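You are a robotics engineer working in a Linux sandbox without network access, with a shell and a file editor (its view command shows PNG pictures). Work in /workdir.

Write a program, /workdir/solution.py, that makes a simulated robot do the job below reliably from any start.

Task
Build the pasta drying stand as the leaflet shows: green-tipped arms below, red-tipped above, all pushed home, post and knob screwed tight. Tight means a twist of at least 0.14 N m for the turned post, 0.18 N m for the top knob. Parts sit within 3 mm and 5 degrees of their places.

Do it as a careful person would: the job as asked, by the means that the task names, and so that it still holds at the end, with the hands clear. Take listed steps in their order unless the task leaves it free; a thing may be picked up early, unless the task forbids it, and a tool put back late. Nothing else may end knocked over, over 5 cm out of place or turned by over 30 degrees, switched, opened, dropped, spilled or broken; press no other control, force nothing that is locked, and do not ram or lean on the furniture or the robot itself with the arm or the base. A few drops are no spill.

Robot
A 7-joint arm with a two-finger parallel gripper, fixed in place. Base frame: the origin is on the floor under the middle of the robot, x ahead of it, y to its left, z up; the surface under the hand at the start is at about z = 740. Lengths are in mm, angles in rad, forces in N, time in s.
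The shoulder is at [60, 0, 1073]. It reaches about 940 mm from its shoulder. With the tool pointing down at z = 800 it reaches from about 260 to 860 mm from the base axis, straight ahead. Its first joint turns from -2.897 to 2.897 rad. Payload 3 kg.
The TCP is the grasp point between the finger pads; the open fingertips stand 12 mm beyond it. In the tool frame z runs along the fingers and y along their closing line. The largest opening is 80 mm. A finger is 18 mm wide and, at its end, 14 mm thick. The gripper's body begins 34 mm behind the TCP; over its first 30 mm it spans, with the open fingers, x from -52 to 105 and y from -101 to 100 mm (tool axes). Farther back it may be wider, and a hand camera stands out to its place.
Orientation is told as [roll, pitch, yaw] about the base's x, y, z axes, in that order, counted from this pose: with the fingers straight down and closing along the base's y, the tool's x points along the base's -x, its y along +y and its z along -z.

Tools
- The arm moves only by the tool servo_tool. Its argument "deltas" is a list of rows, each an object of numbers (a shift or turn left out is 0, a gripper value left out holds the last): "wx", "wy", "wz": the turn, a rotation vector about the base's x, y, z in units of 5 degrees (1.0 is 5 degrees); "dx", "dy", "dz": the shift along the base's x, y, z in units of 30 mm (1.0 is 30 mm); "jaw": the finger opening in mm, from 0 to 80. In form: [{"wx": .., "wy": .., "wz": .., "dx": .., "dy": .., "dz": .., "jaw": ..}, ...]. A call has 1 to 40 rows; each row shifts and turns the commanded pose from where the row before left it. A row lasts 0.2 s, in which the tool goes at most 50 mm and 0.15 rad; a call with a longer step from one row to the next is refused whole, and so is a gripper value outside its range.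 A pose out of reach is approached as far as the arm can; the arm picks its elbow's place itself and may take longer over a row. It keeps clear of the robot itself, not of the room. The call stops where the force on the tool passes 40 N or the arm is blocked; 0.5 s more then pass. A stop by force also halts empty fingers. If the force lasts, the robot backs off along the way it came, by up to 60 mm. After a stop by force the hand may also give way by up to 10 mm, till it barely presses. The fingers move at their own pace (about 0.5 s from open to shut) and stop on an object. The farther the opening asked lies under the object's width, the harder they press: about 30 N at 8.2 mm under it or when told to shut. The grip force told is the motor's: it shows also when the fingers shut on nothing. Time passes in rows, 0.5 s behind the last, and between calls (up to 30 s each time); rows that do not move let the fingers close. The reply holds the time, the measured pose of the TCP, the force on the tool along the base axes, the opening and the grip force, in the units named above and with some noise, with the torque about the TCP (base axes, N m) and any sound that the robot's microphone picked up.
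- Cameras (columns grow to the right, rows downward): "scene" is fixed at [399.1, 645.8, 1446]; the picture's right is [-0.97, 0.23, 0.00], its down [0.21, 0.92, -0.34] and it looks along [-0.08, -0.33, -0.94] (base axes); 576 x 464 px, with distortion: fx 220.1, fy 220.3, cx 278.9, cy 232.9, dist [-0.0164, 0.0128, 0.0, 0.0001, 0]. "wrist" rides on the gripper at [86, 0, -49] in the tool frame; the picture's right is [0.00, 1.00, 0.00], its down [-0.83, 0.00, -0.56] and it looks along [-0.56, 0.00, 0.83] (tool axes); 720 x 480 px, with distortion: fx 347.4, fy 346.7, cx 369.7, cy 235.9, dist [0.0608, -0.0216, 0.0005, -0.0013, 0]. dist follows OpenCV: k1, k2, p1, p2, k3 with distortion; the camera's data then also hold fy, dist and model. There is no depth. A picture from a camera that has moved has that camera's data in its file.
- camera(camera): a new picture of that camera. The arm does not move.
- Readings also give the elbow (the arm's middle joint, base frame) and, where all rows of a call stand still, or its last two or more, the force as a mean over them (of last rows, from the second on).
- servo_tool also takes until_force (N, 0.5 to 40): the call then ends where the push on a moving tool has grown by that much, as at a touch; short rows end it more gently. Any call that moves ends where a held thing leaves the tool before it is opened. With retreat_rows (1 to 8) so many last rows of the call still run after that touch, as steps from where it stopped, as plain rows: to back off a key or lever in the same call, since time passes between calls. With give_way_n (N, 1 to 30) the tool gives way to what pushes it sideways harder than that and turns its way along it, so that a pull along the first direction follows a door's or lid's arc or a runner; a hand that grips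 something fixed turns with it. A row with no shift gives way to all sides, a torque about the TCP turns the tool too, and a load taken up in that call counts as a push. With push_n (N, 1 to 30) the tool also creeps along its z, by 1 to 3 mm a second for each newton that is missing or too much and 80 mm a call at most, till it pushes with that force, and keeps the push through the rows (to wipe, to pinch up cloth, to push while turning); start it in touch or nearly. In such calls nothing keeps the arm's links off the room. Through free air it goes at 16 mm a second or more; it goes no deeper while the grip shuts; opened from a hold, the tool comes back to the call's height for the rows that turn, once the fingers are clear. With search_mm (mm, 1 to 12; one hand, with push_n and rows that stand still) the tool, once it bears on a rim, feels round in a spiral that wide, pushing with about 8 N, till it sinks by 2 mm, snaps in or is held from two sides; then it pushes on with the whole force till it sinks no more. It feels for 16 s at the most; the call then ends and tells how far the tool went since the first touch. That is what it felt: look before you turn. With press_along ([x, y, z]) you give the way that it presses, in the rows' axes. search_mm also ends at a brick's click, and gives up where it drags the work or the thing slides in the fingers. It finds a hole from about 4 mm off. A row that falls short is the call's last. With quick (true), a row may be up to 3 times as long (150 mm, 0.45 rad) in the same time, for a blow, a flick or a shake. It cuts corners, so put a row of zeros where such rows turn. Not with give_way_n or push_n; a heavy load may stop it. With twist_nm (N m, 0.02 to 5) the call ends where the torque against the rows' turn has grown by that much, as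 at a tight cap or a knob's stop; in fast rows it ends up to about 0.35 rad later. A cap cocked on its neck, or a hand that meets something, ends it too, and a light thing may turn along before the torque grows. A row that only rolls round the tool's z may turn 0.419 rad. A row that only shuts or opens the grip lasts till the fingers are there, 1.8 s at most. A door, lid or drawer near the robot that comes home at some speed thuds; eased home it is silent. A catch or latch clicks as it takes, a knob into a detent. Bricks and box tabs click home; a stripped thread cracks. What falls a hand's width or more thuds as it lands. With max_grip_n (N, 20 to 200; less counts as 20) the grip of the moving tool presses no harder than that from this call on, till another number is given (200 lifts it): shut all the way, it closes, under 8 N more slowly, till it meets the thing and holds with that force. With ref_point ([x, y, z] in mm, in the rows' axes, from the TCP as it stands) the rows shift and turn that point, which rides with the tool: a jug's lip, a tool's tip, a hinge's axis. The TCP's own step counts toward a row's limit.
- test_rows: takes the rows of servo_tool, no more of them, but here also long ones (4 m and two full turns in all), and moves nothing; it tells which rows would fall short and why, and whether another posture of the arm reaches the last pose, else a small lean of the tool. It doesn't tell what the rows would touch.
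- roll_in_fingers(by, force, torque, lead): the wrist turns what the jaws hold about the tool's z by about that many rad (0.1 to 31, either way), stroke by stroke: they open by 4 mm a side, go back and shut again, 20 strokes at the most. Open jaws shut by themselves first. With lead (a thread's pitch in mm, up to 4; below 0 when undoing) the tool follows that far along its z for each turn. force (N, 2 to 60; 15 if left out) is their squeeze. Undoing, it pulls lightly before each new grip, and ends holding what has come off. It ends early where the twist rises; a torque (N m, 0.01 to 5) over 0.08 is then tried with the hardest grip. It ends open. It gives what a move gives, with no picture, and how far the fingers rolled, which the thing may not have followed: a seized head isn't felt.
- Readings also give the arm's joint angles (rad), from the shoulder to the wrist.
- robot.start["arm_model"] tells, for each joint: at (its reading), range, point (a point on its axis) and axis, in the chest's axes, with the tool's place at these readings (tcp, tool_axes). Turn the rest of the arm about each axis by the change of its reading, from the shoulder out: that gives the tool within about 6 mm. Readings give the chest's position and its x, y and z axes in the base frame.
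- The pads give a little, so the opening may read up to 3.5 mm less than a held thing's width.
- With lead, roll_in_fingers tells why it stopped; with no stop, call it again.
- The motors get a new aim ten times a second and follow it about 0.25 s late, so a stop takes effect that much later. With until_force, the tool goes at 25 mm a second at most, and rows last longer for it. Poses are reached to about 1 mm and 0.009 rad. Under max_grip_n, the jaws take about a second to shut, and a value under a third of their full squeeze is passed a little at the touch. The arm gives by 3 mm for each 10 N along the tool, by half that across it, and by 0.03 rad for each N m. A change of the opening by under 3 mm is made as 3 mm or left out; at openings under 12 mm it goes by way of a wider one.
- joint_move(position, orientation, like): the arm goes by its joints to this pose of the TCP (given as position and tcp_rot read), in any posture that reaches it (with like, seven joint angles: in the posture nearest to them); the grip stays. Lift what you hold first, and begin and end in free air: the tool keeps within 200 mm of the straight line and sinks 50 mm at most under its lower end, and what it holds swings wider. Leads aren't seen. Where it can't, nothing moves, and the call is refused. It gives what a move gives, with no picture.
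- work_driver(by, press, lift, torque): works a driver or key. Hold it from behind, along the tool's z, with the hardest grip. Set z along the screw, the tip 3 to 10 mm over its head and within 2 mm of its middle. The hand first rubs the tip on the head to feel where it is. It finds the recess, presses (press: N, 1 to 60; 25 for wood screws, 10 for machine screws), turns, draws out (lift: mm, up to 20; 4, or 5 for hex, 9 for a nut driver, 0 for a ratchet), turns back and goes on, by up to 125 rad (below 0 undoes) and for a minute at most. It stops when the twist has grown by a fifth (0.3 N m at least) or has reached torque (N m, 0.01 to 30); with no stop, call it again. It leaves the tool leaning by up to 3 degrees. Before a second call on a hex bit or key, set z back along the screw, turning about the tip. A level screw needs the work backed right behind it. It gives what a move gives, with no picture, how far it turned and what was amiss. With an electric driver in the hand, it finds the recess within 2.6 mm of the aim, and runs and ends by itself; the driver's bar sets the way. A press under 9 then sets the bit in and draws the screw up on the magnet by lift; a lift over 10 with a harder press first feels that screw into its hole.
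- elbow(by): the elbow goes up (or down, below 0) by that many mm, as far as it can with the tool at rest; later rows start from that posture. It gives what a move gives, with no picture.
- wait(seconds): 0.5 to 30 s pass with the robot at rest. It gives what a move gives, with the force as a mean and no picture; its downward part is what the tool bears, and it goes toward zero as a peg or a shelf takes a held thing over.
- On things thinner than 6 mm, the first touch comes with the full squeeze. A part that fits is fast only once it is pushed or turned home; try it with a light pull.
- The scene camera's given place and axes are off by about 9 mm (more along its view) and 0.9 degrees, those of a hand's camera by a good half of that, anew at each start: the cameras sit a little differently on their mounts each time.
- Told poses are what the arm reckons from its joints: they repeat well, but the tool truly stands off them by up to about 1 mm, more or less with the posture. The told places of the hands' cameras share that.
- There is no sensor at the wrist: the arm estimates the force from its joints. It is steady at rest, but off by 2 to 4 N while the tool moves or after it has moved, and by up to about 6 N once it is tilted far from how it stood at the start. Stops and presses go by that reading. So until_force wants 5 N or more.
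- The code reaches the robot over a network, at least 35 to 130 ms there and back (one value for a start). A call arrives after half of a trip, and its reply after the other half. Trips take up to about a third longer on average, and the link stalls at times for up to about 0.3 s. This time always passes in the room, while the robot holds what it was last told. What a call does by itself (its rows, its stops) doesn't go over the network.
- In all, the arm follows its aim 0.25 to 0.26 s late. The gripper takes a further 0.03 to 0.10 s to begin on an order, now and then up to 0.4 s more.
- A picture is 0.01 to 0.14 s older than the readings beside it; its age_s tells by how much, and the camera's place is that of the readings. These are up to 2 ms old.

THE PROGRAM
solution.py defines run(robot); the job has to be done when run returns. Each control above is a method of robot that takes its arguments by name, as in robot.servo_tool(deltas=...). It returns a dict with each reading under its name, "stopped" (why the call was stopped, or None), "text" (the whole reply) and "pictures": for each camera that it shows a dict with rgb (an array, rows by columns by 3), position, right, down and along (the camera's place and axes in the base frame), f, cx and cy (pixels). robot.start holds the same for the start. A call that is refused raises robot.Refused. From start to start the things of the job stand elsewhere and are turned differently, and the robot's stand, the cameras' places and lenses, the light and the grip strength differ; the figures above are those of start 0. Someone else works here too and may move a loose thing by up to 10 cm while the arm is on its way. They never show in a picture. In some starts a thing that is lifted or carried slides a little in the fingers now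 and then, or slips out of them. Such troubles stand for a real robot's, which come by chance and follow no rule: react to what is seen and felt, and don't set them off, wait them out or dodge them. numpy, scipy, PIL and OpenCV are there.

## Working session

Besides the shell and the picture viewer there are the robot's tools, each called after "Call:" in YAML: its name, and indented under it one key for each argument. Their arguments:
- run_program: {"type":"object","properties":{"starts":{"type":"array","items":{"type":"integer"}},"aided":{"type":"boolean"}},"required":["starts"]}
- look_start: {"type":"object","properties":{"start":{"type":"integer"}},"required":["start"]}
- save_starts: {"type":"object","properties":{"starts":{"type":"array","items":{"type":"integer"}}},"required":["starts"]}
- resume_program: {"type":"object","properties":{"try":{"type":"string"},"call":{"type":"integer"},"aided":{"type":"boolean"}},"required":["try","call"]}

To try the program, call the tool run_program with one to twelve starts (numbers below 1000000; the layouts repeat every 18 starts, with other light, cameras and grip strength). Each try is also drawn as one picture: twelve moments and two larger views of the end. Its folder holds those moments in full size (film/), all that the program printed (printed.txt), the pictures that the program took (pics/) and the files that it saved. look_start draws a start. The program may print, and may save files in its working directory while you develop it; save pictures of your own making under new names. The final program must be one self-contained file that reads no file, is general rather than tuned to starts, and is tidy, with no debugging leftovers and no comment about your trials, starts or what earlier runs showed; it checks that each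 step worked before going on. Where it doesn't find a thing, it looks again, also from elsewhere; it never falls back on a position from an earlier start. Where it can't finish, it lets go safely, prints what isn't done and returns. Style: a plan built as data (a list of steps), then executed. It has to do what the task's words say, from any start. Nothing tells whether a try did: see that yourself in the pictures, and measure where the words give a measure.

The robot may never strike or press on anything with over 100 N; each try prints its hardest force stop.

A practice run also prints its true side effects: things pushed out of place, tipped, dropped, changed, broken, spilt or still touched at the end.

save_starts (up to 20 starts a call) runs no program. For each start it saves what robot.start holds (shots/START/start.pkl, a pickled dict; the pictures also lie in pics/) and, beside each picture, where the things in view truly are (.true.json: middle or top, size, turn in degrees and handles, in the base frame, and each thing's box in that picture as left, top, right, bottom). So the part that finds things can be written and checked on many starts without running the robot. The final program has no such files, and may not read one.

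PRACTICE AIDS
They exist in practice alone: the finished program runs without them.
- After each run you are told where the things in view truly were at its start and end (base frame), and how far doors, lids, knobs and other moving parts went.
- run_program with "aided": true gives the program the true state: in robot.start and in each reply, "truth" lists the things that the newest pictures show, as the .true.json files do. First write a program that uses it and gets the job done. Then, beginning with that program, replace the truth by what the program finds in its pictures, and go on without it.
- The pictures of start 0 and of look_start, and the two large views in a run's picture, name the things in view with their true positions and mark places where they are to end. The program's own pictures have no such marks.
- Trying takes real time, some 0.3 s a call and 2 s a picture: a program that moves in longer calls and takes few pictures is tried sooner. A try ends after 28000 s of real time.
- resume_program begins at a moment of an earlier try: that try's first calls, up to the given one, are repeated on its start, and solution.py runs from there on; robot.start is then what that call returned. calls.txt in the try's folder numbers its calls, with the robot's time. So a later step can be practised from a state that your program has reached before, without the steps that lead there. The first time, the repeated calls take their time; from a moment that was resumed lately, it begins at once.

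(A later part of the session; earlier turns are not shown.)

```bash
cd /workdir && cat src/f_job*
```

```text
# ---------------------------------------------------------------------------------------- the job

GRIP_AT = {POST: 100, HUB: 38, KNOB: 20, GREEN: 86, RED: 71}        # along the part, from its origin
OTHER_GRIPS = {POST: (115, 85, 70, 58), HUB: (), KNOB: (), GREEN: (78, 98, 110, 125, 140), RED: (80, 90, 100, 112)}
OPENING = {POST: 55, HUB: 80, KNOB: 55, GREEN: 26, RED: 26}
# How far over its seat a part first rests, and how far over that it stands where it misses the hole.
RESTS = {POST: (5, 9), HUB: (0, 68), KNOB: (8, 4)}
PITCH = 1.25
HOLE_DEPTH = HUB_FLAT - HOLE_BOTTOM
HOLE_BEARING = 41 * DEG     # from the line of reach: then no hole lies where the wrist's last joint ends
AIMS = 0.7, -0.7, 3.0       # over a hole, in turn: a held arm may droop, and a push rocks the hub upward
HOME = 2.0                  # how far an arm may seem from its hole's bottom
TAPS = np.vstack([ring(0, 1), ring(1.5, 6), ring(2.9, 12), ring(4.3, 16)])
TWIST = 18 * DEG
TIGHT = {POST: 0.14, KNOB: 0.18}        # N m
MOST_TWIST = 0.6                        # N m
STROKE = 36 * DEG


def hand_turns(thing):
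    """How the hand may be turned to take a thing from above, each with a cost."""
    line, pitches = axis(thing.place), (0, 6, -6, 15, -15, 30, -30, 45)
    if thing.lying:
        squares = [frame((0, 0, 0), line, np.cross(line, np.cross(line, Z)))]
        rolls = (0, -7, 7, -14, 14) + (() if thing.part is HUB else (-25, 25, -40, 40))
    else:
        turns = np.arange(0, 360, 45 if thing.part is HUB else 15) * DEG
        squares, rolls = [frame((0, 0, 0), thing.place[:3, :3] @ heading(turn), -Z) for turn in turns], (0,)
    return [(abs(roll) / 3 + abs(pitch), square @ pose(turn=X * roll * DEG) @ pose(turn=Y * pitch * DEG))
            for square, roll, pitch in itertools.product(squares, rolls, pitches)]


@dataclass
class Grip:
    cost: float
    tool: np.ndarray
    opening: float


def grips(thing, along, turns, obstacles):
    """For each of the hand's turns, the best grip so far along the thing for which there is room."""
    part = thing.part
    near = [other for other in obstacles if other.distance(thing.middle) < 250]
    tries = list(itertools.product((0, 3, 7, 9), (OPENING[part], part.width + 8)))      # how short, how wide
    squares = pose(apply(thing.place, Z * along)) @ np.array([turn for _, turn in turns])
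    costs = []
    for short, opening in tries:
        tools = squares @ pose(-Z * short)
        room = np.min([room_for(tools @ pose(-Z * back), finger_balls(opening), near) for back in (0, 12, 24)]
                      + [room_for(tools, HAND_BALLS, near + [thing])], axis=0)
        cost = short ** 2 / 5 + 2 * (opening < OPENING[part]) + 10 * np.maximum(1 - room / 4, 0) ** 2
        costs.append(np.where(room > 0.5, cost + abs(along - GRIP_AT[part]) / 4, np.inf))
    choices = zip(turns, squares, np.min(costs, axis=0), np.argmin(costs, axis=0))
    return [Grip(turn_cost + cost, square @ pose(-Z * tries[best][0]), tries[best][1])
            for (turn_cost, _), square, cost, best in choices if cost < np.inf]


def working_grips(thing, obstacles):
    """The grips with which a part can be put in its place."""
    turns = hand_turns(thing)
    if thing.part in HOLES:
        turns = [(cost, turn) for cost, turn in turns if abs(axis(turn) @ axis(thing.place)) < 0.3]
    return [grip for along in (GRIP_AT[thing.part], *OTHER_GRIPS[thing.part])
            for grip in grips(thing, along, turns, obstacles)]


def rescue_grips(thing, obstacles):
    """The grips anywhere on a long part, and with the hand either way round."""
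    turns = [(cost, turn @ pose(turn=Z * half)) for cost, turn in hand_turns(thing) for half in (0, np.pi)]
    spots = np.arange(20, POST_WOOD - 15, 15) if thing.part is POST else np.arange(10, thing.part.length - 9, 10)
    return [grip for along in spots if thing.part.length > 100 for grip in grips(thing, along, turns, obstacles)]


class Job:
    """The steps of the job.  Each can be begun again after a setback."""

    def __init__(self, robot):
        self.hand = Hand(robot)
        self.eyes = Eyes(robot, self.hand)
        self.scene = Scene(self.hand, self.eyes)
        self.places = []        # where the held part may be laid down

    @contextmanager
    def leaving_by(self, way, opening):
        """However the work inside ends, the hand backs off by this shift, open unless it carries a part."""
        try:
            yield
        finally:
            if not self.hand.held:
                self.hand.release(opening)
            self.hand.follow([pose(way) @ self.hand.aim], step=20)

    def close_on(self, width, squeeze=100):
        self.hand.shut(width, squeeze)
        if not width - 4 < self.hand.gap < width * CORNER + 1.5:
            raise Setback(f"the fingers closed to {self.hand.gap:.0f} mm on a thing {width:.0f} mm wide")

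    def reach_in(self, goal, opening):
        """Brings the open fingers round a thing, feeling their way."""
        hand = self.hand
        hand.go(goal @ pose(-Z * 55), jaw=opening, step=20)
        if hand.feel(axis(goal) * 55, force=12):
            raise Setback("the fingers met something")
        hand.settle(goal)

    def hover(self, things, kind):
        """Takes the hand over the first of the things that it can grip.  Gives that one and the grip."""
        for thing in things:
            ways = kind(thing, self.scene.obstacles(thing))
            options = [(way.cost, [way.tool @ pose(-Z * 85), pose(Z * 15) @ way.tool, way.tool]) for way in ways]
            with suppress(NoRoom):
                return thing, ways[self.scene.visit(options, thing)]
        raise NoRoom(f"the hand cannot get at a {things[0].part.name}")

    def pick(self, things, kind):
        """Picks up one of the things with a grip of this kind."""
        for _ in range(3):
            thing, grip = self.hover(things, kind)
            goal = self.scene.locate(thing) @ grip.tool
            shift, turn = difference(grip.tool, goal)
            if norm(shift) < 3 and norm(turn) < 5 * DEG:
                break
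        with self.leaving_by(Z * 15, grip.opening):
            self.reach_in(goal, grip.opening)
            self.close_on(thing.part.width)
            self.take(thing)
        self.places = [thing.place] if kind is working_grips and grip.cost < 8 else self.scene.open_places(thing)
        self.hand.go(pose(Z * 15) @ goal @ pose(-Z * 50))

    def fetch(self, part):
        """Picks up a part of this kind: one that lies out of its rack, or else the nearest to the stand."""
        scene = self.scene
        things = [thing for thing in scene.loose if thing.part is part]
        things.sort(key=lambda thing: norm(thing.middle - origin(scene.stand))
                    - 50 * abs(thing.middle[2] - TABLE_Z - RACK_HEIGHT))
        if self.hand.held:
            return
        if not things:
            raise Setback(f"no {part.name} is to be seen")
        try:
            self.pick(things, working_grips)
        except NoRoom:
            self.rescue(things[0])
            raise

    def rescue(self, thing):
        """Gets a part out of a tight spot: takes it to an open place, or else moves the stand away from it."""
        with suppress(NoRoom):
            if not self.hand.held:
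                self.pick([thing], rescue_grips)
            return self.lay_down()
        if self.scene.fitted(KNOB) and not self.hand.held:
            self.make_room(thing)

    def take(self, thing):
        """Notes the thing as held, centred by the fingers.  A long one may lie farther along than it did."""
        hand = self.hand
        held = inv(hand.place) @ thing.place
        across = -Z if thing.lying else axis(held, 0)
        hand.held = Thing(thing.part, frame(origin(held) * (1, 0, 1), across, axis(held) * (1, 0, 1)))
        if thing.part.length > 100 and origin(held)[0] < -50:
            seen = self.scene.seen_hold(self.eyes.look(), GOOD_FIT)
            if seen is None or abs(origin(seen - held)[0]) > 8:
                hand.held = None
                raise Setback(f"the {thing.part.name} is not where it was")
        self.scene.loose.remove(thing)

    def lay_down(self):
        """Lays the held part down where it came from, or in an open place if that spot was tight."""
        hand = self.hand
        goals = [pose(Z * 15) @ place @ inv(hand.held.place) for place in self.places]
        goal = goals[self.scene.visit([(0, [goal @ pose(-Z * 50), goal]) for goal in goals])]
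        hand.go(goal)
        with self.leaving_by(-axis(goal) * 60, OPENING[hand.held.part]):
            hand.feel(-Z * 60)
            self.scene.loose.append(hand.held.moved(hand.place))
            hand.held = None

    def set_on(self, part):
        """Sets the post on the foot's stud, or the hub or the knob on the post's pin."""
        hand, scene = self.hand, self.scene
        self.fetch(part)
        rest, rim = RESTS[part]
        if part is HUB:
            turns = bearing(hand.kinematics.outward(origin(scene.stand))) + HOLE_BEARING + np.arange(8) * np.pi / 4
        else:
            turns = np.arange(0, 360, 10) * DEG
        places = [pose(Z * (origin(SEAT[part])[2] + rest), Z * turn) for turn in turns]
        tools = [pose(origin(scene.stand)) @ place @ inv(hand.held.place) for place in places]
        options = [(0, [pose(Z * (rim + 35)) @ tool, tool @ pose(-Z * 70), tool]) for tool in tools]
        place = places[scene.visit(options, POST, HUB)]
        view = self.eyes.look()
        scene.check_hold(view)
        if axis(hand.place)[2] < -0.7:
            scene.stand = pose(scene.foot_shift(view) / 2) @ scene.stand
        goal = pose(origin(scene.stand)) @ place
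        with self.leaving_by(Z * (rim + 25), OPENING[part]):
            self.lower(goal, rim)
            self.let_go()
            hand.shift(-axis(hand.place) * 70, step=20)
        if part is HUB:
            scene.stand = pose(origin(scene.stand)) @ pose(turn=Z * bearing(axis(place, 0)))
        scene.built.append(Thing(part, pose(Z * rest) @ SEAT[part]))

    def lower(self, goal, rim):
        """Lowers the held part to its place, tapping round till its hole lets it sink."""
        hand = self.hand
        end = origin(hand.held.place)

        def height():
            return apply(hand.place, end)[2] - origin(goal)[2]

        def lifted():
            return pose(Z * (origin(over) - origin(hand.aim))[2]) @ hand.aim

        hand.settle(pose(Z * (rim + 3)) @ goal @ inv(hand.held.place), end)
        over = hand.aim
        for x, y in TAPS:
            if not hand.follow([lifted(), pose((x, y, 0)) @ over, pose((x, y, -6.5)) @ over], step=3):
                break
            if height() < rim - 2.2:
                (hand.shift if rim < 20 else hand.feel)(-Z * max(height() - 2, 0), step=4)
                touched = hand.feel(-Z * (max(height(), 2) + 8), force=6, step=1.5)
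                if touched and -max(rim / 8, 2.5) < height() < max(rim - 15, 2.5):
                    return
                break
        hand.follow([lifted()], step=6)
        raise Setback(f"the {hand.held.part.name} did not find its place")

    def let_go(self):
        """Opens the hand round a part on the stand, and sees to it that no pad clings to the hub's flat faces."""
        hand, held = self.hand, self.hand.held
        hand.release(OPENING[held.part])
        tilts = [5, 7, 9, 9]
        while held.part is HUB and self.scene.clings(held.moved(hand.place)):
            if not tilts:
                self.close_on(HUB.width)
                hand.held = held
                raise Setback("the hub clings to a finger")
            hand.peel(tilts.pop(0) * DEG)

    def mount(self, part):
        if not self.scene.fitted(part):
            self.set_on(part)
        if self.scene.confirm_top() > RESTS[part][0] + 3:
            raise Setback(f"the {part.name} does not sit down")

    def screw_down(self, part, height, width):
        """Spins the post or the knob down its thread, gripping from above at this height over the table."""
        hand, scene = self.hand, self.scene
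        if not scene.fitted(part):
            self.mount(part)
        thing = scene.fitted(part)[0]
        rest = origin(thing.place)[2] - origin(SEAT[part])[2]
        point = apply(scene.stand, Z * (height + rest))
        goal = frame(point, -hand.kinematics.outward(point), -Z)
        scene.visit([(0, [goal @ pose(-Z * 85), goal])], part, HUB)
        scene.foot_shift(self.eyes.look(), limit=3)
        with self.leaving_by(Z * 70, width + 22):
            self.reach_in(goal, width + 22)
            self.close_on(width)
            hand.release(width + 8)
            needed, total = rest / PITCH * 2 * np.pi, 0
            while total < needed + 25:
                rolled, stopped = hand.roll(by=10, force=25, torque=0.12, lead=PITCH)
                total += max(rolled, 1)
                if stopped and total > needed - 6:
                    break
            else:
                raise Setback(f"the {part.name} does not come to the end of its thread")
        thing.place = SEAT[part]
        if scene.confirm_top() > 2.5:
            raise Setback(f"the {part.name} is not down on its seat")

    def wring(self, part, point):
        """One hard stroke on the post or the knob.  Gives the most twist that the wrist bore in it."""
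        hand = self.hand
        self.close_on(part.width, squeeze=32)       # the fingers then slip before a thread is harmed
        hand.shift(-Z * 3)
        readings = [hand.torque[2]]
        while len(readings) <= 6 and readings[-1] - readings[0] < MOST_TWIST:
            hand.go(about(point, -Z * STROKE / 6) @ hand.aim, swing=0.06)
            readings.append(hand.torque[2])
        hand.release(OPENING[part])
        return max(readings[1:]) - hand.torque[2]

    def tighten(self, part):
        """Gives the post a last turn by its wood, or the knob by its waist, pressing the foot on the table."""
        hand, scene = self.hand, self.scene
        point = apply(scene.stand @ SEAT[part], Z * GRIP_AT[part])
        ways = [frame(point, Z, heading(a)) if part is POST else frame(point, heading(a), -Z)
                for a in np.arange(0, 360, 10) * DEG]
        stroke = about(point, -Z * STROKE)
        start = ways[scene.visit([(0, [way @ pose(-Z * 85), stroke @ way, way]) for way in ways], part, HUB)]
        scene.foot_shift(self.eyes.look(), limit=10)
        with self.leaving_by(-axis(start) * 80, OPENING[part]):
            self.reach_in(start, OPENING[part])
            tight_strokes = 0
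            for _ in range(8):
                tight_strokes += self.wring(part, point) > TIGHT[part]
                if tight_strokes == 2:
                    break
                hand.go(start)
            else:
                raise Setback(f"the {part.name} does not get tight")
        scene.inspect()

    def make_room(self, stuck=None):
        """Moves and turns the stand by its knob, if the hand could not get at the arms or the holes otherwise."""
        hand, scene = self.hand, self.scene
        here = origin(scene.stand)
        shifts = grid(np.arange(-250, 251, 10), np.arange(-250, 251, 10), [0])
        spots = here + shifts
        lack = scene.outlying(spots, 600)
        lack += [(290 if arm.part is RED or arm is stuck else 190) - norm((spots - arm.middle)[:, :2], axis=1)
                 for arm in scene.loose]
        for thing in scene.obstacles(*SEAT):
            room = [thing.distance(here + shifts * share + Z * 20) for share in np.linspace(0, 1, 6)]
            lack.append(3 * (min(room[0][0], 95) - np.min(room, axis=0)))
        shift = shifts[np.argmin(norm(shifts, axis=1) + 5 * np.maximum(lack, 0).sum(axis=0))]
        turn = bearing(hand.kinematics.outward(here + shift)) + HOLE_BEARING - bearing(axis(scene.stand, 0))
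        turn = wrap(turn, np.pi / 4)
        if norm(shift) < 15 and abs(turn) < 4 * DEG:
            return
        motion = pose(shift) @ about(here, Z * turn)
        point = apply(scene.stand @ SEAT[KNOB], Z * GRIP_AT[KNOB])
        ways = [frame(point, heading(a), -Z) for a in np.arange(0, 360, 15) * DEG]
        start = ways[scene.visit([(0, [way @ pose(-Z * 85), motion @ way, way]) for way in ways], KNOB, HUB)]
        scene.foot_shift(self.eyes.look())
        with self.leaving_by(Z * 70, OPENING[KNOB]):
            self.reach_in(start, OPENING[KNOB])
            self.close_on(KNOB.width)
            hand.shift(Z * 8, step=3)
            hand.go(motion @ hand.aim, step=6, swing=0.03)
            hand.shift(-Z * 8, step=3)
        scene.stand = motion @ scene.stand
        scene.inspect()

    def free_holes(self, part):
        taken = [axis(arm.place) for arm in self.scene.fitted(part)]
        return [hole for hole in HOLES[part] if all(axis(hole) @ line < 0.9 for line in taken)]

    def next_hole(self, part):
        """The free hole that points farthest from the arms still to be fetched."""
        scene = self.scene
        others = np.mean([arm.middle for arm in scene.loose if arm.part is part] or [origin(scene.stand)], axis=0)
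        return max(self.free_holes(part), key=lambda hole: norm(apply(scene.stand @ hole, Z * 150) - others))

    def arm_tool(self, hole, gap, roll):
        """The tool's pose where the held arm's end is so far from the hole's bottom."""
        return self.scene.stand @ hole @ pose(Z * gap, Z * roll) @ inv(self.hand.held.place)

    def feed(self, hole, distance, pace=2.3):
        """Feeds the held arm along its hole, twisting it to and fro so that a light push is enough."""
        hand = self.hand
        line, point = axis(self.scene.stand @ hole), origin(hand.aim @ hand.held.place)
        count = 1 + int(np.ceil(abs(distance) / pace))
        twists = [TWIST * (-1) ** k for k in range(count - 1)] + [0]
        travel = np.r_[np.arange(0.5, count - 1), count - 1] * distance / (count - 1)
        aims = [pose(-line * way) @ about(point, line * twist) @ hand.aim for way, twist in zip(travel, twists)]
        if not hand.follow(aims, swing=0.1):
            raise Setback(f"the arm was stopped in its hole: {hand.reply['stopped']}")

    def arm_gap(self, hole):
        """How far the held arm's end is from the bottom of its hole; None if it has not entered."""
        hand, scene, view = self.hand, self.scene, self.eyes.look()
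        scene.check_hold(view)
        stand = pose(scene.foot_shift(view, limit=15)) @ scene.stand
        *aside, gap = origin(inv(stand @ hole) @ hand.place @ hand.held.place)
        return gap if gap < HOLE_DEPTH - 8 and norm(aside) < 6 else None

    def enter(self, hole, roll, high):
        """Starts the held arm in a hole, aiming so far over it.  Gives the way still to go, or None after a miss."""
        hand, scene = self.hand, self.scene
        hand.go(self.arm_tool(hole, HOLE_DEPTH + 10, roll))
        view = self.eyes.look()
        if scene.check_hold(view) > 6:
            hand.shift(Z * 25)
            self.lay_down()
            raise Setback("the arm slid in the fingers, and needs a new grip")
        scene.stand = pose(scene.foot_shift(view)) @ scene.stand
        line = axis(scene.stand @ hole)
        hand.settle(pose(Z * high) @ self.arm_tool(hole, HOLE_DEPTH + 3, roll), origin(hand.held.place))
        outside, gap = pose(line * 12) @ hand.aim, None
        try:
            hand.shift(-line * 7, step=2.5)
            self.feed(hole, 7)
            gap = self.arm_gap(hole)
        finally:
            if hand.held and gap is None:
                self.feed(hole, -12)
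                hand.go(outside)
        return gap

    def insert(self, part):
        """Fetches an arm and works it into a free hole."""
        self.fetch(part)
        hole = self.next_hole(part)
        rolls = np.array([0, -8, 8]) * DEG
        strokes = grid((HOLE_DEPTH, 0), (-TWIST, TWIST))
        options = [(abs(roll) * 20, [pose(Z * 25) @ self.arm_tool(hole, HOLE_DEPTH + 15, roll)]
                    + [self.arm_tool(hole, gap, roll + twist) for gap, twist in strokes]) for roll in rolls]
        try:
            roll = rolls[self.scene.visit(options)]
        except NoRoom:
            self.lay_down()
            self.make_room()
            raise
        for high in AIMS:
            gap = self.enter(hole, roll, high)
            if gap is not None:
                self.scene.built.append(Thing(part, hole))
                return self.finish_feed(hole, gap + 2, 2.3)
        raise Setback("the arm missed its hole")

    def finish_feed(self, hole, distance, pace):
        hand = self.hand
        with self.leaving_by(-axis(hand.place) * 60, OPENING[hand.held.part]):
            try:
                self.feed(hole, distance, pace)
            finally:
                hand.held = None

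    def gauge(self, arm):
        """Looks down on an arm in the stand.  Gives its place and how far it is short of home."""
        hand, scene = self.hand, self.scene
        line = axis(scene.stand @ arm.place)
        point = apply(scene.stand, Z * 330)
        turns = np.array([0, -10, 10, -25, 25]) * DEG
        backs = [heading(bearing(line) + turn) for turn in turns]
        scene.visit([(abs(turn) * 20, [frame(point + back * 110, back, -Z)]) for turn, back in zip(turns, backs)])
        hand.set_jaw(80)
        view = self.eyes.look()
        scene.fit_stand([view], 10)
        thing = arm.moved(scene.stand)
        others = [other.moved(scene.stand) for other in scene.built if other is not arm]
        fit = self.eyes.fit([view], [thing], thing.place, (0, 0, 10, 2, 2, 0), 20, others)
        if fit.quality < GOOD_FIT:
            scene.built.remove(arm)
            raise Setback(f"a {arm.part.name} is missing from its hole")
        thing = thing.moved(fit.motion)
        return thing, origin(inv(scene.stand @ arm.place) @ thing.place)[2]

    def push_on(self, arm, thing, distance):
        """Grips an arm in the stand, by its tip if the arms over it are in the way, and feeds it in slowly."""
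        hand, line = self.hand, axis(thing.place)
        ways = [frame(apply(thing.place, Z * along), line, -Z) for along in (GRIP_AT[arm.part], arm.part.length - 13)]
        ends = [pose(-line * distance) @ about(thing.middle, line * twist) for twist in (-TWIST, TWIST)]
        options = [(0, [way @ pose(-Z * 70), *(end @ way for end in ends), way]) for way in ways]
        grip = ways[self.scene.visit(options, arm.part)]
        with self.leaving_by(Z * 20, OPENING[arm.part]):
            self.reach_in(grip, OPENING[arm.part])
            self.close_on(arm.part.width)
            hand.held = thing.moved(inv(hand.place))
            self.finish_feed(arm.place, distance, 1.0)

    def drive_home(self, arm, limits):
        """Measures an arm in the stand, and pushes it on while it is short of home by more than the next limit."""
        for limit in limits:
            thing, gap = self.gauge(arm)
            if gap < limit:
                return
            self.push_on(arm, thing, gap + 3)
        raise Setback(f"a {arm.part.name} stays {gap:.0f} mm short of home")

    def add_arms(self, part, count):
        """Brings the number of these arms in the stand up to count."""
        while len(self.scene.fitted(part)) < count:
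            self.insert(part)
        self.drive_home(self.scene.fitted(part)[-1], (0.8, 1.4, HOME))

    def check_arms(self):
        for part in HOLES:
            if self.free_holes(part):
                self.add_arms(part, len(HOLES[part]))
        for arm in self.scene.built[len(SEAT):]:
            self.drive_home(arm, (HOME,) * 3)

    def survey(self):
        if not self.hand.held:
            self.hand.set_jaw(80)
        self.scene.survey()

    def find_parts(self):
        self.survey()
        for part in STOCK:
            if self.scene.missing(part):
                raise Setback(f"a {part.name} is not to be seen")

    def withdraw(self):
        """Puts back what is still held, and lifts the hand clear."""
        hand = self.hand
        if hand.held:
            self.lay_down()
        hand.follow([hand.raised(hand.joints, TABLE_Z + 400)[0]])


# --------------------------------------------------------------------------------------- the plan

@dataclass
class Step:
    name: str
    action: object
    arguments: tuple = ()


PLAN = [
    Step("find the parts", Job.find_parts),
    Step("stand the post on the foot's stud", Job.mount, (POST,)),
    Step("screw the post down by its pin", Job.screw_down, (POST, FOOT_TOP + POST_LENGTH - 26, 10)),
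    Step("tighten the post", Job.tighten, (POST,)),
    Step("slide the hub onto the pin", Job.mount, (HUB,)),
    Step("set the knob on the pin", Job.mount, (KNOB,)),
    Step("screw the knob down", Job.screw_down, (KNOB, HUB_BASE + HUB_HEIGHT + GRIP_AT[KNOB], KNOB.width)),
    Step("tighten the knob", Job.tighten, (KNOB,)),
    Step("make room round the stand", Job.make_room),
    *[Step(f"push {part.name} {count} home", Job.add_arms, (part, count))
      for part in (GREEN, RED) for count in (1, 2, 3, 4)],
    Step("check that the post and the knob are still tight", Job.tighten, (KNOB,)),
    Step("check that all the arms are still home", Job.check_arms),
]
ATTEMPTS = 9


def carry_out(job, step, troubles):
    """Tries a step, with a new look over the table after each setback.  Tells whether it worked."""
    for attempt in range(ATTEMPTS):
        try:
            if attempt > 1 and job.hand.held:
                job.lay_down()
            if attempt and step.action is not Job.find_parts:
                job.survey()
            step.action(job, *step.arguments)
            return True
        except troubles as trouble:
            print(f"Setback in '{step.name}': {trouble}")
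    return False


def run(robot):
    job = Job(robot)
    troubles = Setback, robot.Refused, ValueError, IndexError, cv2.error    # the last three: an unusable picture
    undone = list(itertools.dropwhile(lambda step: carry_out(job, step, troubles), PLAN))
    try:
        job.withdraw()
    except troubles as trouble:
        print(f"The hand could not withdraw: {trouble}")
    print("Not done: " + "; ".join(step.name for step in undone) if undone else "The stand is built.")
```

```bash
cd /workdir && cat src/e_scene*
```

```text
# --------------------------------------------------------------------------- what is on the table

STOCK = {POST: 1, GREEN: 4, RED: 4, HUB: 1, KNOB: 1}
GOOD_FIT, CLEAR_FIT = 0.4, 0.75     # shares of an outline that lie on edges
NEAREST_LOOK = 320.0                # from the shoulder


class Scene:
    """Knows where the things are, and looks for them with the hand's camera."""

    def __init__(self, hand, eyes):
        self.hand, self.eyes = hand, eyes
        self.table = None
        self.stand = np.eye(4)
        self.built = [Thing(FOOT, SEAT[FOOT])]      # placed in the stand's frame
        self.loose, self.leaflet, self.racks = [], [], {}
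        self.sweeps = 0

    @property
    def standing(self):
        return [thing.moved(self.stand) for thing in self.built]

    def fitted(self, part):
        return [thing for thing in self.built if thing.part is part]

    def obstacles(self, *left_out):
        things = self.standing + self.loose + self.leaflet + list(self.racks.values())
        return [thing for thing in things if thing not in left_out and thing.part not in left_out]

    def outlying(self, spots, farthest):
        """By how much spots on the table are too near or far for the arm, or too near the edge or the leaflet."""
        reach = norm(self.hand.kinematics.outward(spots), axis=1)
        inside = np.array([cv2.pointPolygonTest(self.table, tuple(spot[:2]), True) for spot in spots])
        return [530 - reach, reach - farthest, 100 - inside, 170 - self.leaflet[0].distance(spots)]

    def open_places(self, thing):
        """The thing's pose in the nearest open spot, turned every way."""
        shifts = grid(np.arange(-600, 601, 20), np.arange(-600, 601, 20), [0])
        spots = thing.middle + shifts
        lack = self.outlying(spots, 680) + [290 - norm((spots - origin(self.stand))[:, :2], axis=1)]
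        lack += [3 * (thing.part.length / 2 + 30 - other.distance(spots)) for other in self.obstacles(thing)]
        shift = shifts[np.argmin(norm(shifts, axis=1) + 10 * np.maximum(lack, 0).sum(axis=0))]
        return [pose(shift) @ about(thing.middle, Z * turn * DEG) @ thing.place for turn in range(0, 360, 15)]

    def visit(self, options, *left_out):
        """Takes the hand to the first pose of the option that suits the arm best.  Gives that option's index."""
        hand = self.hand
        index, joints = hand.choose(options, self.obstacles(*left_out))
        hand.travel(joints, self.obstacles())
        return index

    def look_at(self, point, yaw, height, side=0.0):
        """A picture of a point from so high over it; yaw 0 looks away from the robot."""
        outward, options = self.hand.kinematics.outward, []
        for change in (0, -20, 20, -40, 40):
            back = heading(bearing(-outward(point)) + (yaw + change) * DEG)
            place = point + Z * height + back * (0.6 * height - 56) + np.cross(Z, back) * side
            place += unit(outward(place)) * max(NEAREST_LOOK - norm(outward(place)), 0)
            options.append((abs(change) / 10, [frame(place, back, -Z)]))
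        self.visit(options)
        return self.eyes.look()

    def sweep(self):
        """Pictures from high up, as far to either side as the table goes; from other places each time."""
        kinematics = self.hand.kinematics
        first = bearing(kinematics.outward(origin(self.stand if self.leaflet else self.hand.place)))
        turn, reach = ((0, 500), (-0.2, 450), (0.15, 540))[self.sweeps % 3]
        self.sweeps += 1

        def look(step):
            out = heading(first + turn + step * 0.55)
            place = kinematics.shoulder * (1, 1, 0) + out * reach + Z * (TABLE_Z + 440)
            self.visit([(0, [frame(place, -out, -Z - out * 0.25)])])
            return self.eyes.look()

        views = [look(0)]
        for steps, side in (((1, 2, 3), -1), ((-1, -2, -3), 0)):
            view = views[0]
            for step in steps:
                if np.array_split(view.maps["table"], 3, axis=1)[side].mean() < 0.25:
                    break
                view = look(step)
                views.append(view)
        return views

    def chart(self, views, hiders=()):
        return Chart(views, TABLE_Z + 20, self.hand.kinematics.shoulder, 1100, hiders)

    def find(self, views, chart, part, count=1, known=()):
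        """The likeliest things of a kind in the views, apart from the known ones."""
        pattern, turns, lies = LOOKS[part]
        results = []
        for place, turn, score in chart.matches(pattern, turns, self.table, count + 3, max(part.width, 20)):
            guesses = [Thing(part, pose([*place, TABLE_Z], Z * turn) @ lie) for lie in lies]
            thing, quality = self.eyes.slide(views, guesses, 25 if part in (LEAFLET, FOOT) else 10, known)
            results.append((score * quality, thing))
        found = []
        for merit, thing in sorted(results, key=lambda result: -result[0]):
            if merit > 0.15 and all(other.distance(thing.middle) > 3 for other in [*known, *found]):
                found.append(thing)
        return found[:count]

    def missing(self, part):
        """How many parts of a kind are neither in the stand nor known to lie on the table."""
        return STOCK[part] - sum(thing.part is part for thing in self.built + self.loose)

    def survey(self):
        """Finds the stand and, if the hand is empty and does not block the view, the loose parts."""
        views = self.sweep()
        if not self.leaflet:
            self.eyes.set_balance(views)
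            chart = self.chart(views)
            self.table = chart.table()
            self.leaflet = self.find(views, chart, LEAFLET)
        feet = self.find(views, self.chart(views, self.leaflet), FOOT)
        if not self.eyes.calibrated and not (feet and self.leaflet):
            raise Setback("the foot or the leaflet is not to be seen")
        if feet:        # arms in the stand may hide it from above
            self.stand = pose(origin(feet[0].place) - origin(self.stand)) @ self.stand
        if self.eyes.calibrated:
            self.inspect(reach=20)
        else:
            views = self.calibrate(views)
            self.leaflet = [self.eyes.slide(views, self.leaflet, 20)[0]]
        if not self.hand.held:
            self.find_loose(views)

    def find_loose(self, views):
        chart, before, self.loose = self.chart(views, self.leaflet + self.standing), self.loose, []
        for part in filter(self.missing, STOCK):
            found = self.find(views, chart, part, self.missing(part), self.obstacles(RACK))
            self.loose += found
            if len(found) == 4 and part not in self.racks:
                middle = np.mean([thing.middle for thing in found], axis=0) * (1, 1, 0) + Z * TABLE_Z
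                self.racks[part] = Thing(RACK, frame(middle, axis(found[0].place), Z))
        if self.sweeps > 1:
            for thing in self.loose:
                if all(thing.offset(old.place) > 8 for old in before):
                    self.examine(thing)

    def examine(self, thing):
        """Looks from three sides at a thing that has been moved or dropped, to tell how it lies."""
        views = [self.look_at(thing.middle, yaw, 300 if thing.part.length > 100 else 220) for yaw in (-70, 0, 70)]
        hiders = self.obstacles(thing, RACK, LEAFLET)
        flat, flat_quality = self.eyes.slide(views, resting_poses(thing), 15, hiders)
        leaning, leaning_quality = self.eyes.slide(views, resting_poses(flat)[:2] + [flat], 15, hiders, lean=8)
        thing.place = (leaning if leaning_quality > flat_quality + 0.08 else flat).place

    def calibrate(self, far_views):
        """Works out the camera's place on its mount from the foot seen from all round."""
        eyes, centre = self.eyes, apply(self.stand, Z * FOOT_TOP)
        near_views = [self.look_at(centre, *where) for where in
                      ((-100, 130), (-90, 270, 110), (0, 270, -110), (10, 130), (130, 270), (140, 130))]
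        views = far_views + near_views
        for reach in (25, 6):
            fit = eyes.fit(views, self.standing, self.stand, (20, 20, 0, 0, 0, 0), reach,
                           mount_spread=(6, 6, 6, 0.8, 0.8, 0.8))
            self.stand = fit.motion @ self.stand
        if fit.quality < 0.7:
            eyes.mount = np.eye(4)
            raise Setback("the camera could not be calibrated on the foot")
        eyes.calibrated = True
        return views

    def stand_motion(self, views, things, reach, spin=0):
        """How the stand has slid and turned, going by these parts of it."""
        hiders = self.standing[len(things):]
        turns = (0, -15, 15) if spin and reach > 10 else (0,)
        fit = self.eyes.best_fit(views, things, [about(origin(self.stand), Z * turn * DEG) for turn in turns],
                                 self.stand, (reach, reach, 0, 0, 0, spin), reach, hiders)
        if fit.support.get("bright", 0) < 0.85:     # the rim's three edges are easily mixed up
            toward = heading(bearing(origin(views[0].camera) - origin(self.stand)))
            fit = self.eyes.best_fit(views, things, [pose(toward * nudge) @ fit.motion for nudge in (0, -5, 5)],
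                                     self.stand, (3, 3, 0, 0, 0, spin), 1.5, hiders)
        if fit.support.get("bright", 0) < GOOD_FIT:
            raise Setback("the foot is not where it was")
        return fit.motion

    def fit_stand(self, views, reach):
        """Corrects the stand's place, and its turn by the hub or, more exactly, by the arms."""
        core = len(SEAT)
        self.stand = self.stand_motion(views, self.standing[:core], reach, 8 if self.fitted(HUB) else 0) @ self.stand
        if self.standing[core:]:
            fit = self.eyes.fit(views, self.standing[core:], self.stand, (0, 0, 3, 0, 0, 4), 12, self.standing[:core])
            if fit.quality > GOOD_FIT:
                self.stand = self.stand @ pose(turn=Z * bearing(axis(fit.motion, 0)))

    def foot_shift(self, view, limit=6):
        """How far the foot is from where it is thought to be."""
        shift = origin(self.stand_motion([view], self.standing[:1], 10))
        if norm(shift) > limit:
            raise Setback("the foot is not where it was")
        return shift

    def inspect(self, reach=15):
        """Measures the stand from three sides, looking past what is held."""
        side = 110 if self.hand.held else 0
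        views = [self.look_at(apply(self.stand, Z * FOOT_TOP), yaw, 310, side) for yaw in (-80, 0, 80)]
        self.fit_stand(views, reach)
        if self.fitted(HUB) and not self.fitted(GREEN):
            if sum(view.hole_evidence(self.fitted(HUB)[0].moved(self.stand)) for view in views) < 0:
                self.stand = self.stand @ pose(turn=Z * np.pi / 4)
        return views

    def confirm_top(self):
        """Makes sure that the last part put on the stand is there.  Gives how far it is over its seat."""
        views = self.inspect()
        *others, top = self.standing
        fit = self.eyes.fit(views, [top], top.place, (1, 1, 4, 1, 1, 0), 6, others)
        if fit.quality < GOOD_FIT:
            self.built.pop()
            raise Setback(f"the {top.part.name} is not on the stand")
        return origin(inv(self.stand @ SEAT[top.part]) @ fit.motion @ top.place)[2]

    def seen_hold(self, view, least=0.6):
        """Where the camera sees the held part, in the tool's frame; None if it cannot be made out."""
        held = self.hand.held.moved(view.tool)

        def fit(slides, reach):
            starts = [view.tool @ pose((x, 0, z), Y * pitch * DEG) @ inv(view.tool) for x, z, pitch in slides]
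            slid, swung = (self.eyes.best_fit([view], [held], starts, view.tool, (6, 0.7, 3, 0, pitch, 0.5), reach)
                           for pitch in (0, 4))
            has_swung = norm(difference(np.eye(4), swung.motion)[1]) > 2 * DEG and swung.share > slid.share - 0.02
            return swung if has_swung else slid

        best = fit([(0, 0, 0)], 10)
        if best.share < CLEAR_FIT:
            far = fit(grid((0, -12, 12, -24), (0, -6, 6, 14), (0, -12, 12)), 6)
            if far.share > best.share + 0.12:
                best = far
            elif held.part in (HUB, KNOB):      # against a dark ground their fits drift
                best.motion = np.eye(4)
        return inv(view.tool) @ best.motion @ held.place if best.share > least else None

    def check_hold(self, view):
        """Follows a slide or swing of the held part, where it is more than the picture's own error.

        Gives how far the part has slid between the pads."""
        held, seen = self.hand.held, self.seen_hold(view)
        before = held.place
        if seen is not None:
            shift, turn = difference(held.place, seen)
            doubt = 2 if held.part is not HUB else 4
            if abs(turn[1]) > doubt * DEG:
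                held.place = pose(shift * (1, 0, 1)) @ about(origin(held.place), Y * turn[1]) @ held.place
            else:
                held.place = pose(shift * (1, 0, 1) * (np.abs(shift) > doubt)) @ held.place
        return norm(origin(held.place @ inv(before)))

    def clings(self, thing):
        """Tells whether a thing that has just been let go has followed one of the pads aside."""
        view = self.eyes.look()
        across = axis(view.tool, 1)
        starts = [pose(across * aside) for aside in (0, -10, 10)]
        fit = self.eyes.best_fit([view], [thing], starts, view.tool, (2, 3, 2, 3, 2, 3), 4)
        return abs((apply(fit.motion, thing.middle) - origin(view.tool)) @ across) > 6

    def locate(self, thing):
        """Measures a loose thing from close by.  Gives the motion from where it was thought to be."""
        view = self.eyes.look()
        upright_hub = thing.part is HUB and not thing.lying
        guesses = [thing.moved(about(thing.middle, Z * turn * DEG)) for turn in ((0, -15, 15) if upright_hub else (0,))]
        seen, quality = self.eyes.slide([view], guesses, 10, self.obstacles(thing, RACK, LEAFLET))
        if quality < GOOD_FIT:
            raise Setback(f"the {thing.part.name} is not where it was")
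        motion, thing.place = seen.place @ inv(thing.place), seen.place
        return motion
```

```bash
cd /workdir && cat src/a_base* src/b_parts*
```

```text
"""Builds the pasta drying stand: post, hub, knob, four green-tipped and four red-tipped arms.

Lengths are in mm, angles in rad.  A pose is a 4 x 4 matrix, in the base frame unless said
otherwise.  A part's frame has its origin at its lower (or plain) end and its z along its axis.
"""
import itertools
import re
import warnings
from contextlib import contextmanager, suppress
from dataclasses import dataclass

import cv2
import numpy as np
from numpy.linalg import inv, norm
from scipy.spatial import ConvexHull
from scipy.spatial.transform import Rotation


class Setback(Exception):
    """A step did not work out, and may be tried again."""


class NoRoom(Setback):
    """The arm cannot get to a place."""


# --------------------------------------------------------------------------------------- geometry

X, Y, Z = np.eye(3)
DEG = np.pi / 180


def unit(v):
    return np.asarray(v, float) / norm(v, axis=-1, keepdims=True)


def heading(angle):
    return np.array([np.cos(angle), np.sin(angle), 0.0])


def bearing(v):
    return np.arctan2(v[1], v[0])


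def wrap(angle, period=2 * np.pi):
    return (angle + period / 2) % period - period / 2


def pose(position=(0, 0, 0), turn=(0, 0, 0)):
    result = np.eye(4)
    result[:3, :3] = cv2.Rodrigues(np.array(turn, float))[0]
    result[:3, 3] = position
    return result


def frame(position, x, z):
    """The pose whose z axis is z and whose x axis is as near to x as that allows."""
    z = unit(z)
    y = unit(np.cross(z, x))
    result = pose(position)
    result[:3, :3] = np.column_stack([np.cross(y, z), y, z])
    return result


def origin(place):
    return place[:3, 3]


def axis(place, index=2):
    return place[:3, index]


def apply(place, points):
    return np.asarray(points, float) @ place[:3, :3].T + place[:3, 3]


def about(point, turn):
    """The motion that turns things about a point."""
    return pose(point) @ pose(turn=turn) @ pose(-np.asarray(point, float))


def difference(start, end):
    """The shift and the turn that lead from one pose to another."""
    return origin(end) - origin(start), Rotation.from_matrix(end[:3, :3] @ start[:3, :3].T).as_rotvec()


def between(start, end, count):
    """So many poses in even steps from start (left out) to end."""
    shift, turn = difference(start, end)
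    return [pose(shift * s) @ about(origin(start), turn * s) @ start for s in np.arange(1, count + 1) / count]


def grid(*values):
    return np.array(list(itertools.product(*values)), float)


# ------------------------------------------------------------------------------------------ parts

TABLE_Z = 740.0
TABLE_COLOUR = np.array([0.81, 1.0, 1.15])      # red, green and blue under white light
FOOT_TOP = 22.0                                 # over the table
POST_WOOD, POST_LENGTH = 145.0, 213.0
HUB_HEIGHT, HUB_FLAT, HOLE_BOTTOM = 56.0, 29.0, 8.0
HOLE_HEIGHTS = 14.0, 38.0
RACK_HEIGHT = 24.0                              # of an arm's axis over the table
TIP_LENGTH = 29.5


class Piece:
    """A convex body of one material; without one, its outline is not looked for."""

    def __init__(self, material, points, is_round=False):
        self.material, self.points, self.is_round = material, points, is_round
        self.planes = np.unique(ConvexHull(points).equations.round(5), axis=0)
        self.low, self.high = points.min(axis=0), points.max(axis=0)

    def distance(self, points):
        """How far the points are from the box or cylinder round the piece."""
        offset, half = np.abs(points - (self.low + self.high) / 2), (self.high - self.low) / 2
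        if self.is_round:
            offset, half = np.stack([norm(offset[..., :2], axis=-1), offset[..., 2]], axis=-1), half[1:]
        outside = offset - half
        return norm(np.maximum(outside, 0), axis=-1) + np.minimum(outside.max(axis=-1), 0)

    def entry(self, eye, points):
        """Where the rays from the eye enter the piece: 1 is at their points, inf is a miss."""
        height = self.planes[:, :3] @ eye + self.planes[:, 3]
        slope = (points - eye) @ self.planes[:, :3].T
        reach = -height / np.where(np.abs(slope) < 1e-9, 1e-9, slope)
        near = np.where(slope <= -1e-9, reach, 0).max(axis=1)
        far = np.where(slope > -1e-9, reach, np.inf).min(axis=1)
        return np.where(near < far, near, np.inf)


def turned(material, profile, sides=36, phase=0.0):
    """A body round the z axis, from (radius, height) pairs."""
    angles = phase + np.arange(sides) * 2 * np.pi / sides
    return Piece(material, np.array([r * heading(a) + z * Z for r, z in profile for a in angles]), True)


@dataclass(eq=False)
class Part:
    name: str
    pieces: list
    width: float = 0.0      # where the fingers hold it

    @property
    def length(self):
        return max(piece.high[2] for piece in self.pieces)


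@dataclass(eq=False)
class Thing:
    part: Part
    place: np.ndarray

    def moved(self, motion):
        return Thing(self.part, motion @ self.place)

    @property
    def middle(self):
        return apply(self.place, Z * self.part.length / 2)

    @property
    def lying(self):
        return abs(axis(self.place)[2]) < 0.7

    def offset(self, place):
        """How far the thing's ends are from where they would be in another place."""
        ends = np.outer((0, self.part.length), Z)
        return norm(apply(place, ends) - apply(self.place, ends), axis=1).max()

    def distance(self, points):
        local = apply(inv(self.place), points)
        return np.min([piece.distance(local) for piece in self.part.pieces], axis=0)


def tipped_arm(colour, length):
    wood = turned("wood", [(3.9, 0), (5.9, 3), (5.9, length - TIP_LENGTH)])
    tip = turned(colour, [(5.9, length - TIP_LENGTH), (5.9, length - 3), (3.9, length)])
    return Part(f"{colour}-tipped arm", [wood, tip], 12)


CORNER = 1 / np.cos(np.pi / 8)
FOOT = Part("foot", [turned("bright", [(80, 18), (76, FOOT_TOP)], 96), turned(None, [(79, 0), (79, 17)], 24)])
POST = Part("post", [turned("wood", [(17.8, 0), (17.8, 8), (13.9, 13)]),
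                     turned("wood", [(13.9, 13), (13.9, POST_WOOD - 13)]),
                     turned("wood", [(13.9, POST_WOOD - 13), (17.8, POST_WOOD - 6), (17.8, POST_WOOD)]),
                     turned("steel", [(4.9, POST_WOOD), (4.9, POST_LENGTH - 13)]),
                     turned("steel", [(3.8, POST_LENGTH - 13), (3.8, POST_LENGTH)])], 28)
HUB = Part("hub", [turned("dark", [(HUB_FLAT * CORNER, 0), (HUB_FLAT * CORNER, 48), (18 * CORNER, HUB_HEIGHT)],
                          8, np.pi / 8)], 58)
KNOB = Part("knob", [turned("wood", [(12, 0), (12, 5)]),
                     turned("wood", [(12, 5), (14.8, 8), (16, 11), (16, 22), (14.6, 26), (10, 32), (3, 34)])], 32)
GREEN, RED = tipped_arm("green", 170), tipped_arm("red", 130)
LEAFLET_LEAN = 28 * DEG
LEAFLET = Part("leaflet", [Piece("paper", grid((0, 1), (-210, 210), (0, 297)))])
RACK = Part("rack", [Piece("dark", grid(xs, (-79, 79), zs))
                     for xs, zs in (((-45, 45), (0, 8)), ((-40, -30), (8, 23)), ((30, 40), (8, 23)))])

# The places of the parts in the stand, whose frame is the foot's with x along a low hole.
HUB_BASE = FOOT_TOP + POST_WOOD
SEAT = {FOOT: pose(), POST: pose(Z * FOOT_TOP), HUB: pose(Z * HUB_BASE), KNOB: pose(Z * (HUB_BASE + HUB_HEIGHT))}
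HOLES = {part: [frame(heading(a) * HOLE_BOTTOM + Z * (HUB_BASE + height), Z, heading(a))
                for a in first + np.arange(4) * np.pi / 2]
         for part, height, first in zip((GREEN, RED), HOLE_HEIGHTS, (0, np.pi / 4))}


def fingers(gap):
    """The two fingers, in the tool's frame."""
    outline = [(x, y, z) for x in (-10, 10) for y, z in ((0, 13), (15, 13), (17, -8), (32, -36), (0, -36))]
    return Part("fingers", [Piece("finger", (outline + Y * gap / 2) * (1, side, 1)) for side in (-1, 1)])
```

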